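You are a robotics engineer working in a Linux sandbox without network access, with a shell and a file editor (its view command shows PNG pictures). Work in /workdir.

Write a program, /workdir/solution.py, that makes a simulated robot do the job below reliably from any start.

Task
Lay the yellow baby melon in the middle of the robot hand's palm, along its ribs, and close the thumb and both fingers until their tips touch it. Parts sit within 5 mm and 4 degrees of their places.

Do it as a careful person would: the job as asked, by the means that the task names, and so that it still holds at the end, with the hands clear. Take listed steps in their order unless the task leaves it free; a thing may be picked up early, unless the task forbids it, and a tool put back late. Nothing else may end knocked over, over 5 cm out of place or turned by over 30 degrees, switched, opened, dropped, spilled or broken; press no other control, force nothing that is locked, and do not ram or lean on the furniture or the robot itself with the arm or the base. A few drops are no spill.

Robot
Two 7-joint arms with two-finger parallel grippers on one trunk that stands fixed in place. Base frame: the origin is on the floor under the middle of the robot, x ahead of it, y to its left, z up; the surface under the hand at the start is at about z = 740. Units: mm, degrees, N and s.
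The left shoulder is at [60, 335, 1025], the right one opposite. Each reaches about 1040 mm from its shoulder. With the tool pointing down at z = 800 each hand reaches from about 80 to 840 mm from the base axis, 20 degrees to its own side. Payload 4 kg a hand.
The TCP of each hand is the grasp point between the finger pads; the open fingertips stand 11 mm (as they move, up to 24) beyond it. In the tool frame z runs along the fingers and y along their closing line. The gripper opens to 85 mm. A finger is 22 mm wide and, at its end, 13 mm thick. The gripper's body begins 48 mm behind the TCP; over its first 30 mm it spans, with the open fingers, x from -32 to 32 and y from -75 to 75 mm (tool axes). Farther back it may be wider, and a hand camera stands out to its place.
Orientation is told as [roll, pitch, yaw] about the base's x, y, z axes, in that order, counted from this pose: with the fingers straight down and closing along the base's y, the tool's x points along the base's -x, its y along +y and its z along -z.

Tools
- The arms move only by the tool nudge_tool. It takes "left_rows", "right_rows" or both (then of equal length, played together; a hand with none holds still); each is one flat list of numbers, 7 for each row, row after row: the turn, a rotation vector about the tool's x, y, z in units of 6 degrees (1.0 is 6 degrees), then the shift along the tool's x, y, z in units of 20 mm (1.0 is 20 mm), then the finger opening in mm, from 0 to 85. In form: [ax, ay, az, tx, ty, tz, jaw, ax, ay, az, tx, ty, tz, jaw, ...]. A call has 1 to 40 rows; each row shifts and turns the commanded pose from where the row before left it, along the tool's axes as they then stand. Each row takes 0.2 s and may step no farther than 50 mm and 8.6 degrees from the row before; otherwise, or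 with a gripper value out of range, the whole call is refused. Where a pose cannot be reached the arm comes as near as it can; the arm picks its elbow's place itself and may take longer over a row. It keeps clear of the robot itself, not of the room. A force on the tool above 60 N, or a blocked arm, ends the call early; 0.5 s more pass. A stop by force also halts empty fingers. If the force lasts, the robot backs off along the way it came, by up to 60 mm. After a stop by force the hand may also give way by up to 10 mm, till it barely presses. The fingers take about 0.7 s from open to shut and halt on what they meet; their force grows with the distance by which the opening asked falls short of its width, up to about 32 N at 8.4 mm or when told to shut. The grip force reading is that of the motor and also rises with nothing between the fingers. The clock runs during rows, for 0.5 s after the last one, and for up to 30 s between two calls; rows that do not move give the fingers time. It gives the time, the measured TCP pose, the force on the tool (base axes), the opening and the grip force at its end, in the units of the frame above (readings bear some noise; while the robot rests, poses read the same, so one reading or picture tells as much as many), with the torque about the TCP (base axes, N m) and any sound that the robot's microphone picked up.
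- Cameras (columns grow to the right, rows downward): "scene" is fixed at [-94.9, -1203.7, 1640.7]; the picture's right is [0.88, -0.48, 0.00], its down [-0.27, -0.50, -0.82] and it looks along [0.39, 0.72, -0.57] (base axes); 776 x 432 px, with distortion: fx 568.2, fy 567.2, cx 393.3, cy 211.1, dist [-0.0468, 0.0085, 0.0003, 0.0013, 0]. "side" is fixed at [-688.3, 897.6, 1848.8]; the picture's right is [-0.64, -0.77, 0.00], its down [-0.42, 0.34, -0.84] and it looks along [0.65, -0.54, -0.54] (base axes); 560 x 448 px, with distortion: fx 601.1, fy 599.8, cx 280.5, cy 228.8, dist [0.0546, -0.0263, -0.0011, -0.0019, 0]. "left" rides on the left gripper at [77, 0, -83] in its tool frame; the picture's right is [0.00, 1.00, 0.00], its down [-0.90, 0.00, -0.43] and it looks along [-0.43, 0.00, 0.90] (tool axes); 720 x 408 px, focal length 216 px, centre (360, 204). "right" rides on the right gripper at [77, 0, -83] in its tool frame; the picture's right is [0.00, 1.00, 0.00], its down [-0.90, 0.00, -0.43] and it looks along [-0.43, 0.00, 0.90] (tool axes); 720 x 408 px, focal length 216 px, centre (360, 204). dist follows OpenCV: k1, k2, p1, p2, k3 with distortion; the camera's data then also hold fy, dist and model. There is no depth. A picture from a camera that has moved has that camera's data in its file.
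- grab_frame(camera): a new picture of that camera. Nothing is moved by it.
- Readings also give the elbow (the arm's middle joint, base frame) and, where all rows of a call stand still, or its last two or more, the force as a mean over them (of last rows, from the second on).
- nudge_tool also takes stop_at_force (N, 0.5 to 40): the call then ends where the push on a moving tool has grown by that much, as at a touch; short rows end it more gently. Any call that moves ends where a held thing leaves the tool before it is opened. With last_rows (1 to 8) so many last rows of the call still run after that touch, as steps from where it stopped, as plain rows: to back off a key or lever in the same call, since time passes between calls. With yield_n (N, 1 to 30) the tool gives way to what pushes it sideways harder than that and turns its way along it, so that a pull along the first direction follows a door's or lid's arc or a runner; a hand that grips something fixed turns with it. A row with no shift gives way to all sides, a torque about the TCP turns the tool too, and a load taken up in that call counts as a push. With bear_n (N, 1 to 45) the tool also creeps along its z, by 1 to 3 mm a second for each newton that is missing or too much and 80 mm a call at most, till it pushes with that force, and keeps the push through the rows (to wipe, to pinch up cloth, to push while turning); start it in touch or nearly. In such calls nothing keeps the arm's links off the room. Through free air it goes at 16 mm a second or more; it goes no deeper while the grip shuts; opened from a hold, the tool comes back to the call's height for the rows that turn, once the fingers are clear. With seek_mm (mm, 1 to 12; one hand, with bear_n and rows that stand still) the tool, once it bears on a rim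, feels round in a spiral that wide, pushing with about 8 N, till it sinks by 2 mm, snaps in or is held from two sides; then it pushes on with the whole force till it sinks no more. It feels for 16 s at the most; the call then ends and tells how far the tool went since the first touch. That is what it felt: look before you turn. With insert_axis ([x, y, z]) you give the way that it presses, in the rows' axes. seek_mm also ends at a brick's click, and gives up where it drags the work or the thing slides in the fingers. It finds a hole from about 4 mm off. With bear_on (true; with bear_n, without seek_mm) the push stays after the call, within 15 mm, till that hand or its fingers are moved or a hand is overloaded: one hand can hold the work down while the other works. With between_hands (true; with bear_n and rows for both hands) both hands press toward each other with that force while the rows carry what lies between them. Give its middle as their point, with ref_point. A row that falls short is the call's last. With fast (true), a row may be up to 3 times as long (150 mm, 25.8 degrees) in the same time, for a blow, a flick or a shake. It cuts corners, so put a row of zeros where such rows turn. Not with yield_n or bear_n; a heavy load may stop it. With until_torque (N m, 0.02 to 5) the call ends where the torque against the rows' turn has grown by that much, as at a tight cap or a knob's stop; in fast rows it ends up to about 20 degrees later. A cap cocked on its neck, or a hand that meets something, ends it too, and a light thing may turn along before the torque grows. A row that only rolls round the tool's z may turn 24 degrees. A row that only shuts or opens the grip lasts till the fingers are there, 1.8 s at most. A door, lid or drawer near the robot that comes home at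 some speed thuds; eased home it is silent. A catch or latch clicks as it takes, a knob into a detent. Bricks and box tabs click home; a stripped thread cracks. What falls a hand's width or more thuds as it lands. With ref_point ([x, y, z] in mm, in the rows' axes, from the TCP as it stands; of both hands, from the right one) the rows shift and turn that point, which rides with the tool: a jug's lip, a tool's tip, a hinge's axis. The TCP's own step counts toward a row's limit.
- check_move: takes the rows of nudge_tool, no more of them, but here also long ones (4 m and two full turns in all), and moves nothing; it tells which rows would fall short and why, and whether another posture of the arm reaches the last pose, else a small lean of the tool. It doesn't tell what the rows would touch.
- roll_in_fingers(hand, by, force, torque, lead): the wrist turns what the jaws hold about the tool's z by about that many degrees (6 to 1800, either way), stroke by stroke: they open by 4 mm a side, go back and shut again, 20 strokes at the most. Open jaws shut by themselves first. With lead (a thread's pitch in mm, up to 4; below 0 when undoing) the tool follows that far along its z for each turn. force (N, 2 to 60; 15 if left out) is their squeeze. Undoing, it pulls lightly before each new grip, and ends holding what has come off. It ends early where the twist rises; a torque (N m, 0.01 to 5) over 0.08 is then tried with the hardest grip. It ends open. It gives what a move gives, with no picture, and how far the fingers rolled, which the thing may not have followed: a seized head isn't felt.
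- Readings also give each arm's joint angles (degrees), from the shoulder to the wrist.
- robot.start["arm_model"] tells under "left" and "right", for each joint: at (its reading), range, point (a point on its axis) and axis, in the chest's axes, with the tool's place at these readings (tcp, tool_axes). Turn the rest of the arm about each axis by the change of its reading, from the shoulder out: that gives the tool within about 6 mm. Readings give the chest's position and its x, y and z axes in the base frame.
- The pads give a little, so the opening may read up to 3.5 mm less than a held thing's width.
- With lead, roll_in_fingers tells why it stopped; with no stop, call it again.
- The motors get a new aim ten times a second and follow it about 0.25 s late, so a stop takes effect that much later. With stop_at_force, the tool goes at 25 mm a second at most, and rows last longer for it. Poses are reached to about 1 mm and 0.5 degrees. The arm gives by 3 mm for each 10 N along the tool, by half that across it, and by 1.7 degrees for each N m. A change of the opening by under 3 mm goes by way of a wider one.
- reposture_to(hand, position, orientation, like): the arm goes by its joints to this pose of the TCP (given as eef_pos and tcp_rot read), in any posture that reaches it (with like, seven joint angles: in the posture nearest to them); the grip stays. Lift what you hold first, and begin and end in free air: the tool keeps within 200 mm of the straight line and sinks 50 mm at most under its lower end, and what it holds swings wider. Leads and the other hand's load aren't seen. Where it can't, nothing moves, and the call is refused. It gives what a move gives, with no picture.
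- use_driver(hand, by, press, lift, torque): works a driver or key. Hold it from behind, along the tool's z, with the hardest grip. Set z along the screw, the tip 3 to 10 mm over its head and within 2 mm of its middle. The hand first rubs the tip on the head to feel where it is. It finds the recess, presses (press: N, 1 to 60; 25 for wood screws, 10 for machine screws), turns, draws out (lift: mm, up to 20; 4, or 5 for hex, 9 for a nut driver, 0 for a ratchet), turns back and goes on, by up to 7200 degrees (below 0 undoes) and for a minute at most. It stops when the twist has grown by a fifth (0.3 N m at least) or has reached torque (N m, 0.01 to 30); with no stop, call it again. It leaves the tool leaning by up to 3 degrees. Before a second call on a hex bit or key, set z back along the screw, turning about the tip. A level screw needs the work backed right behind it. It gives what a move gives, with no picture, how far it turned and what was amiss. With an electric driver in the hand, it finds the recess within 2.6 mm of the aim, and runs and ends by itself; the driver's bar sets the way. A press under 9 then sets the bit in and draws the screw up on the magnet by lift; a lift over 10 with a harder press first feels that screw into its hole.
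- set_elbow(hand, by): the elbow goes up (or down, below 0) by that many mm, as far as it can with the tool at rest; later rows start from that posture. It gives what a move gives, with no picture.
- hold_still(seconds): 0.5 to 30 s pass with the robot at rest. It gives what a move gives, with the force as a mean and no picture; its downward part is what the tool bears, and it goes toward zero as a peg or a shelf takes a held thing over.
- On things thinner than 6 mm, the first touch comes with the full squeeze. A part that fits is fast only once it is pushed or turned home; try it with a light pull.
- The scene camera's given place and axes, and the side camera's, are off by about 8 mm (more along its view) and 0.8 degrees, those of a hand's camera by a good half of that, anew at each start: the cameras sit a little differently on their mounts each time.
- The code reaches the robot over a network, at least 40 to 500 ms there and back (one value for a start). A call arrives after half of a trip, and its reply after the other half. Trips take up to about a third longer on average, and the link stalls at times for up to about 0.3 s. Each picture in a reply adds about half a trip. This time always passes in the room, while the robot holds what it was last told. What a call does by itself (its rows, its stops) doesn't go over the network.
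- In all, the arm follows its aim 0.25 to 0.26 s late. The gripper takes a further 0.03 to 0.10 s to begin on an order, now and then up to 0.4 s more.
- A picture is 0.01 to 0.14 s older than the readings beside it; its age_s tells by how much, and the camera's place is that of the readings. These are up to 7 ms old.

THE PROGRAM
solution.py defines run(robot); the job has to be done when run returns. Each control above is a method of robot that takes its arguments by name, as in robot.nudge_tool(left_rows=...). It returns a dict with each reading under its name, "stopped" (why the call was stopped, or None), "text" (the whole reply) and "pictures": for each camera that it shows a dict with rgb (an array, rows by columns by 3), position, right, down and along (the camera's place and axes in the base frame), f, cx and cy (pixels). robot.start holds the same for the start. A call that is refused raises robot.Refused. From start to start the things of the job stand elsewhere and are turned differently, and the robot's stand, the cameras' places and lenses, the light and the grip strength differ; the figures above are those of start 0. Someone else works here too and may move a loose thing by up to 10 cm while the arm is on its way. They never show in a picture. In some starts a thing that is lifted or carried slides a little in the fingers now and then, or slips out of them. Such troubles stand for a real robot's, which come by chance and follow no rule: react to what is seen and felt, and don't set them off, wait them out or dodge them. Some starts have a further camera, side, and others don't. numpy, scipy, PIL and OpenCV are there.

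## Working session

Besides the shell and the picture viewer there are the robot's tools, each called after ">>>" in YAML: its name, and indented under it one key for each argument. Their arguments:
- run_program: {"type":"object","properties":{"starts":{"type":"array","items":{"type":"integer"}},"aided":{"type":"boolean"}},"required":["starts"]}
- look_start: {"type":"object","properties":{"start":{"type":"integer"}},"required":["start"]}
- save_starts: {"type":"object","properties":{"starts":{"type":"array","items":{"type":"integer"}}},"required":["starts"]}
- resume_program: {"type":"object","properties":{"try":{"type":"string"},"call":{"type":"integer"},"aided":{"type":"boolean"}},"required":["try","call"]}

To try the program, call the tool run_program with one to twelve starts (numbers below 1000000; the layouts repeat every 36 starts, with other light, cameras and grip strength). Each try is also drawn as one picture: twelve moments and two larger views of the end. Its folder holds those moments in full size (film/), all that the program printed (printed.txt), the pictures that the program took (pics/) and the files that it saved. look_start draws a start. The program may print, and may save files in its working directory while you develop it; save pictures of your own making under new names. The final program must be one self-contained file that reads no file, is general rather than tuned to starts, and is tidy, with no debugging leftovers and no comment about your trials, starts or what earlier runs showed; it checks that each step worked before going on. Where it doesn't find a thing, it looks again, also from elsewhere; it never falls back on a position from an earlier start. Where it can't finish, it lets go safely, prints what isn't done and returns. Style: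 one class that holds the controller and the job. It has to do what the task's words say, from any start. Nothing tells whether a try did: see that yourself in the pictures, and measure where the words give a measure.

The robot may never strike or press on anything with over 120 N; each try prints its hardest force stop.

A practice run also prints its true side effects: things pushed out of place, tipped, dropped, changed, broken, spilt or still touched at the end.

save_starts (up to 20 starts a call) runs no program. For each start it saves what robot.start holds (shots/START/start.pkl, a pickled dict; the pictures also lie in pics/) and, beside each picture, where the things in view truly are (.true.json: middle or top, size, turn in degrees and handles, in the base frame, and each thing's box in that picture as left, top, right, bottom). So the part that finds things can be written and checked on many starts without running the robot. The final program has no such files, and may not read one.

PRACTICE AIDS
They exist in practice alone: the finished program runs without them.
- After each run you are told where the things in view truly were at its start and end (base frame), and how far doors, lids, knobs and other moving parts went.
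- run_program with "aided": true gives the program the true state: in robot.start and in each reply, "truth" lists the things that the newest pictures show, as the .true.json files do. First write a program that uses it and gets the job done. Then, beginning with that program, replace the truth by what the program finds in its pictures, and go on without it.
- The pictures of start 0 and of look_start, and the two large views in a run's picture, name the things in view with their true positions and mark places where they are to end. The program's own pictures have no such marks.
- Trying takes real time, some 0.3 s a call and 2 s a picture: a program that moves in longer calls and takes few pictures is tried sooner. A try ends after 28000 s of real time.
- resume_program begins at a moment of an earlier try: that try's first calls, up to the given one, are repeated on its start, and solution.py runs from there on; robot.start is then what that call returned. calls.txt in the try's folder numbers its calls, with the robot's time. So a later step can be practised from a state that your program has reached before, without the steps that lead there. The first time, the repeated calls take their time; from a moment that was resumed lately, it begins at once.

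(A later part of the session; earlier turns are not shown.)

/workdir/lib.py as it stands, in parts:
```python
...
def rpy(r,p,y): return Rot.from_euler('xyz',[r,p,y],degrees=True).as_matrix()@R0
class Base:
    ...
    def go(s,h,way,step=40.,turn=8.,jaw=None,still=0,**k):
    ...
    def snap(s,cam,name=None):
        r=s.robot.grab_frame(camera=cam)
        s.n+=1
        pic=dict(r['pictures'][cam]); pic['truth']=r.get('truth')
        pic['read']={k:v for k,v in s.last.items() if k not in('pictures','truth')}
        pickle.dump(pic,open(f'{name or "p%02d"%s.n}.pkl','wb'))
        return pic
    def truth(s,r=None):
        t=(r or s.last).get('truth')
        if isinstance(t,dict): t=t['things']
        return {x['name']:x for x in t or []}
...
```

View /workdir/v/a.png

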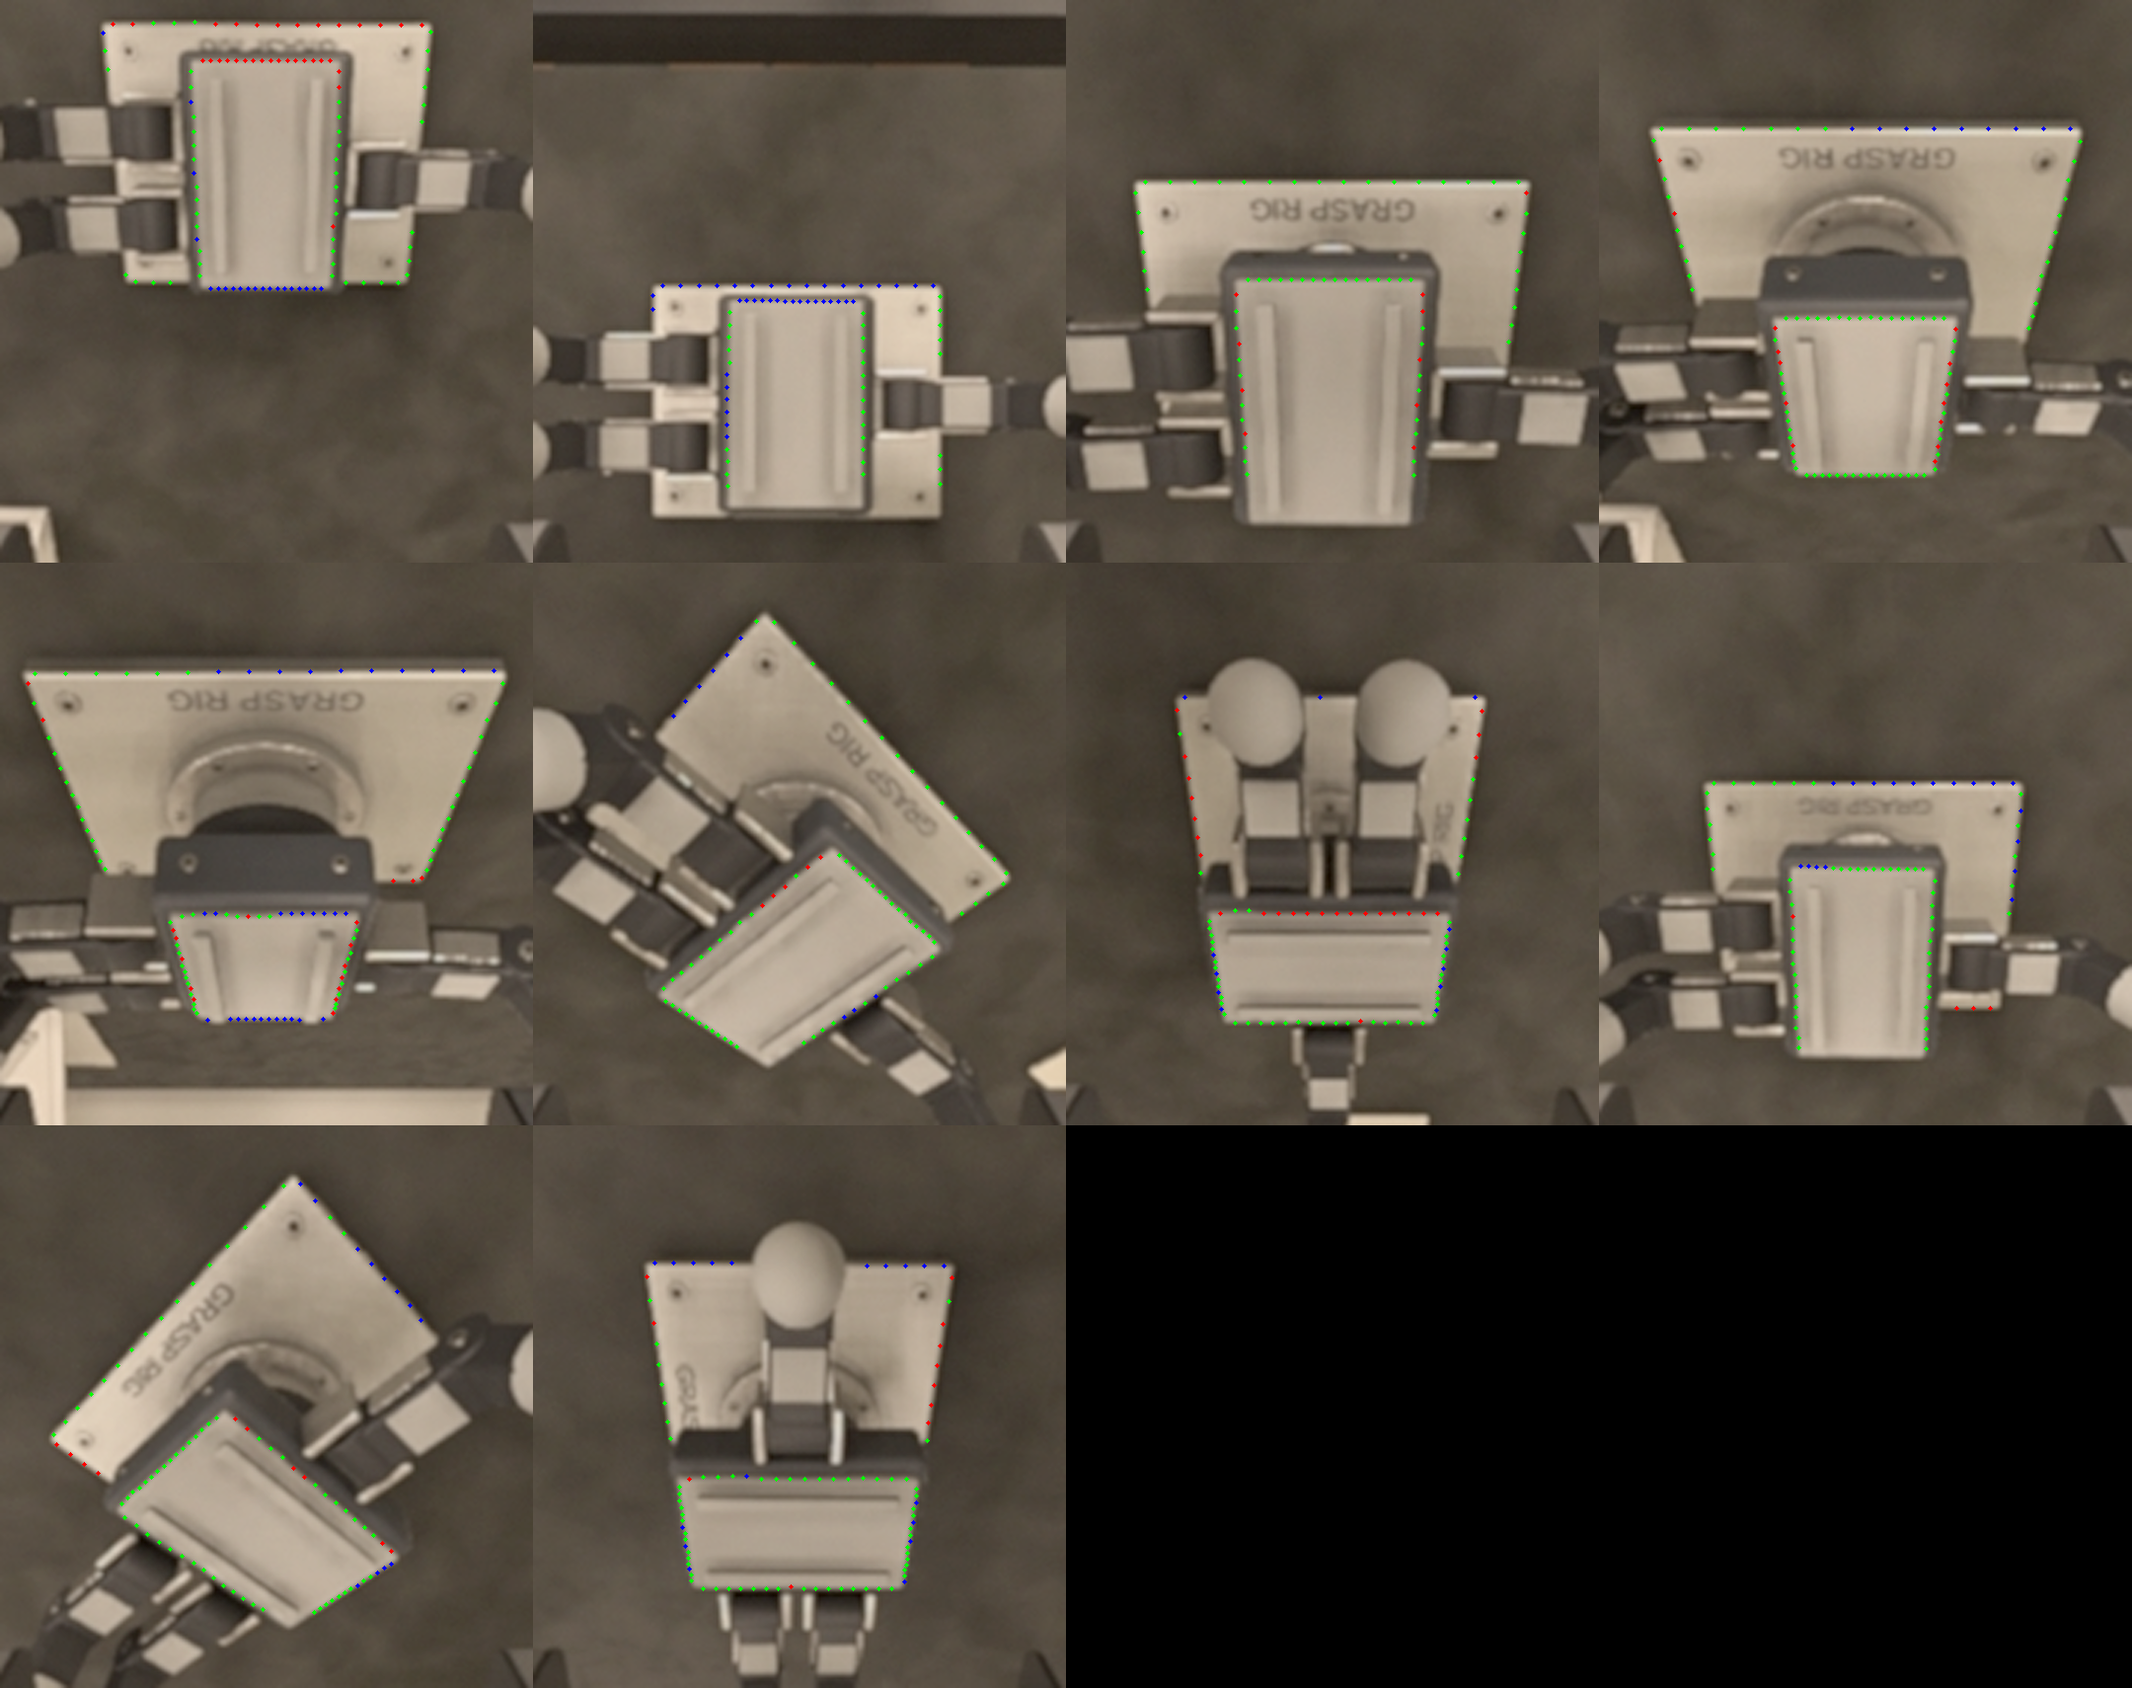

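```bash
cd /workdir; python3 - <<'E'
s=open('lib.py').read()
s=s.replace("pic['read']={k:v for k,v in s.last.items() if k not in('pictures','truth')}","pic['read']={k:v for k,v in r.items() if k not in('pictures','truth')}; pic['before']={k:v for k,v in s.last.items() if k not in('pictures','truth')}; pic['cam']=cam")
open('lib.py','w').write(s)
E
cat lib.py > solution.py; cat >> solution.py <<'E'
def run(robot):
    b=Base(robot)
    T=b.truth(); C=np.array(T['robot thumb']['pivot'])-[0,46,76]
    h='left'
    b.go('right',[((400,-420,1050),rpy(0,0,0))])
    def view(c,pitch,yaw,dist,tilt):
        Z=Rot.from_euler('z',yaw,degrees=True).as_matrix()
        o=c+Z@np.array([-np.sin(np.radians(tilt)),0,np.cos(np.radians(tilt))])*dist
        R=rpy(0,pitch,yaw)
        return o-R@np.array([77,0,-83.]),R
    for pitch,yaw,dist,tilt in [(0,0,270,0),(-15,-45,240,30),(10,0,230,5),(-10,50,240,25)]:
        p,R=view(C+[0,0,83],pitch,yaw,dist,tilt)
        r=b.go(h,[(p,R)],still=1); print(r['left_elbow'],r['left_joint angles']); b.snap(h)
    b.go(h,[((400,120,1050),rpy(0,10,0))],still=1); r=b.snap(h)
    m={t['name']:t for t in r['truth']}['baby melon']
    yaw=(m['yaw']+60)%180-60
    M=np.array(m['centre'])
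    for pitch,dy,dist,tilt in [(0,0,260,0),(0,0,235,20),(-10,40 if yaw<30 else -40,250,30)]:
        r=b.go(h,[view(M,pitch,yaw+dy,dist,tilt)],still=1);print(r['left_elbow'],r['left_joint angles']); b.snap(h)
    rows,_=b.rows(h,[(M+[0,0,150],rpy(0,0,yaw)),(M,rpy(0,0,yaw)),(M+[900,0,150],rpy(0,0,yaw))],step=1000,turn=1000)
    r=robot.check_move(left_rows=[float(x) for r in rows for x in r]); print(r)
    if C[0]==370 and C[1]==-120:
        b.go(h,[((430,60,1020),rpy(0,0,0))])
        b.go('right',[((430,-90,1030),rpy(70,0,0))],still=1); b.snap('right')
        b.go(h,[((430,60,1020),rpy(0,0,90))]); b.snap('right')
        b.go(h,[((430,60,1020),rpy(0,0,90))],jaw=0,still=2); b.snap('right')
E
```

```text
(no output)
```

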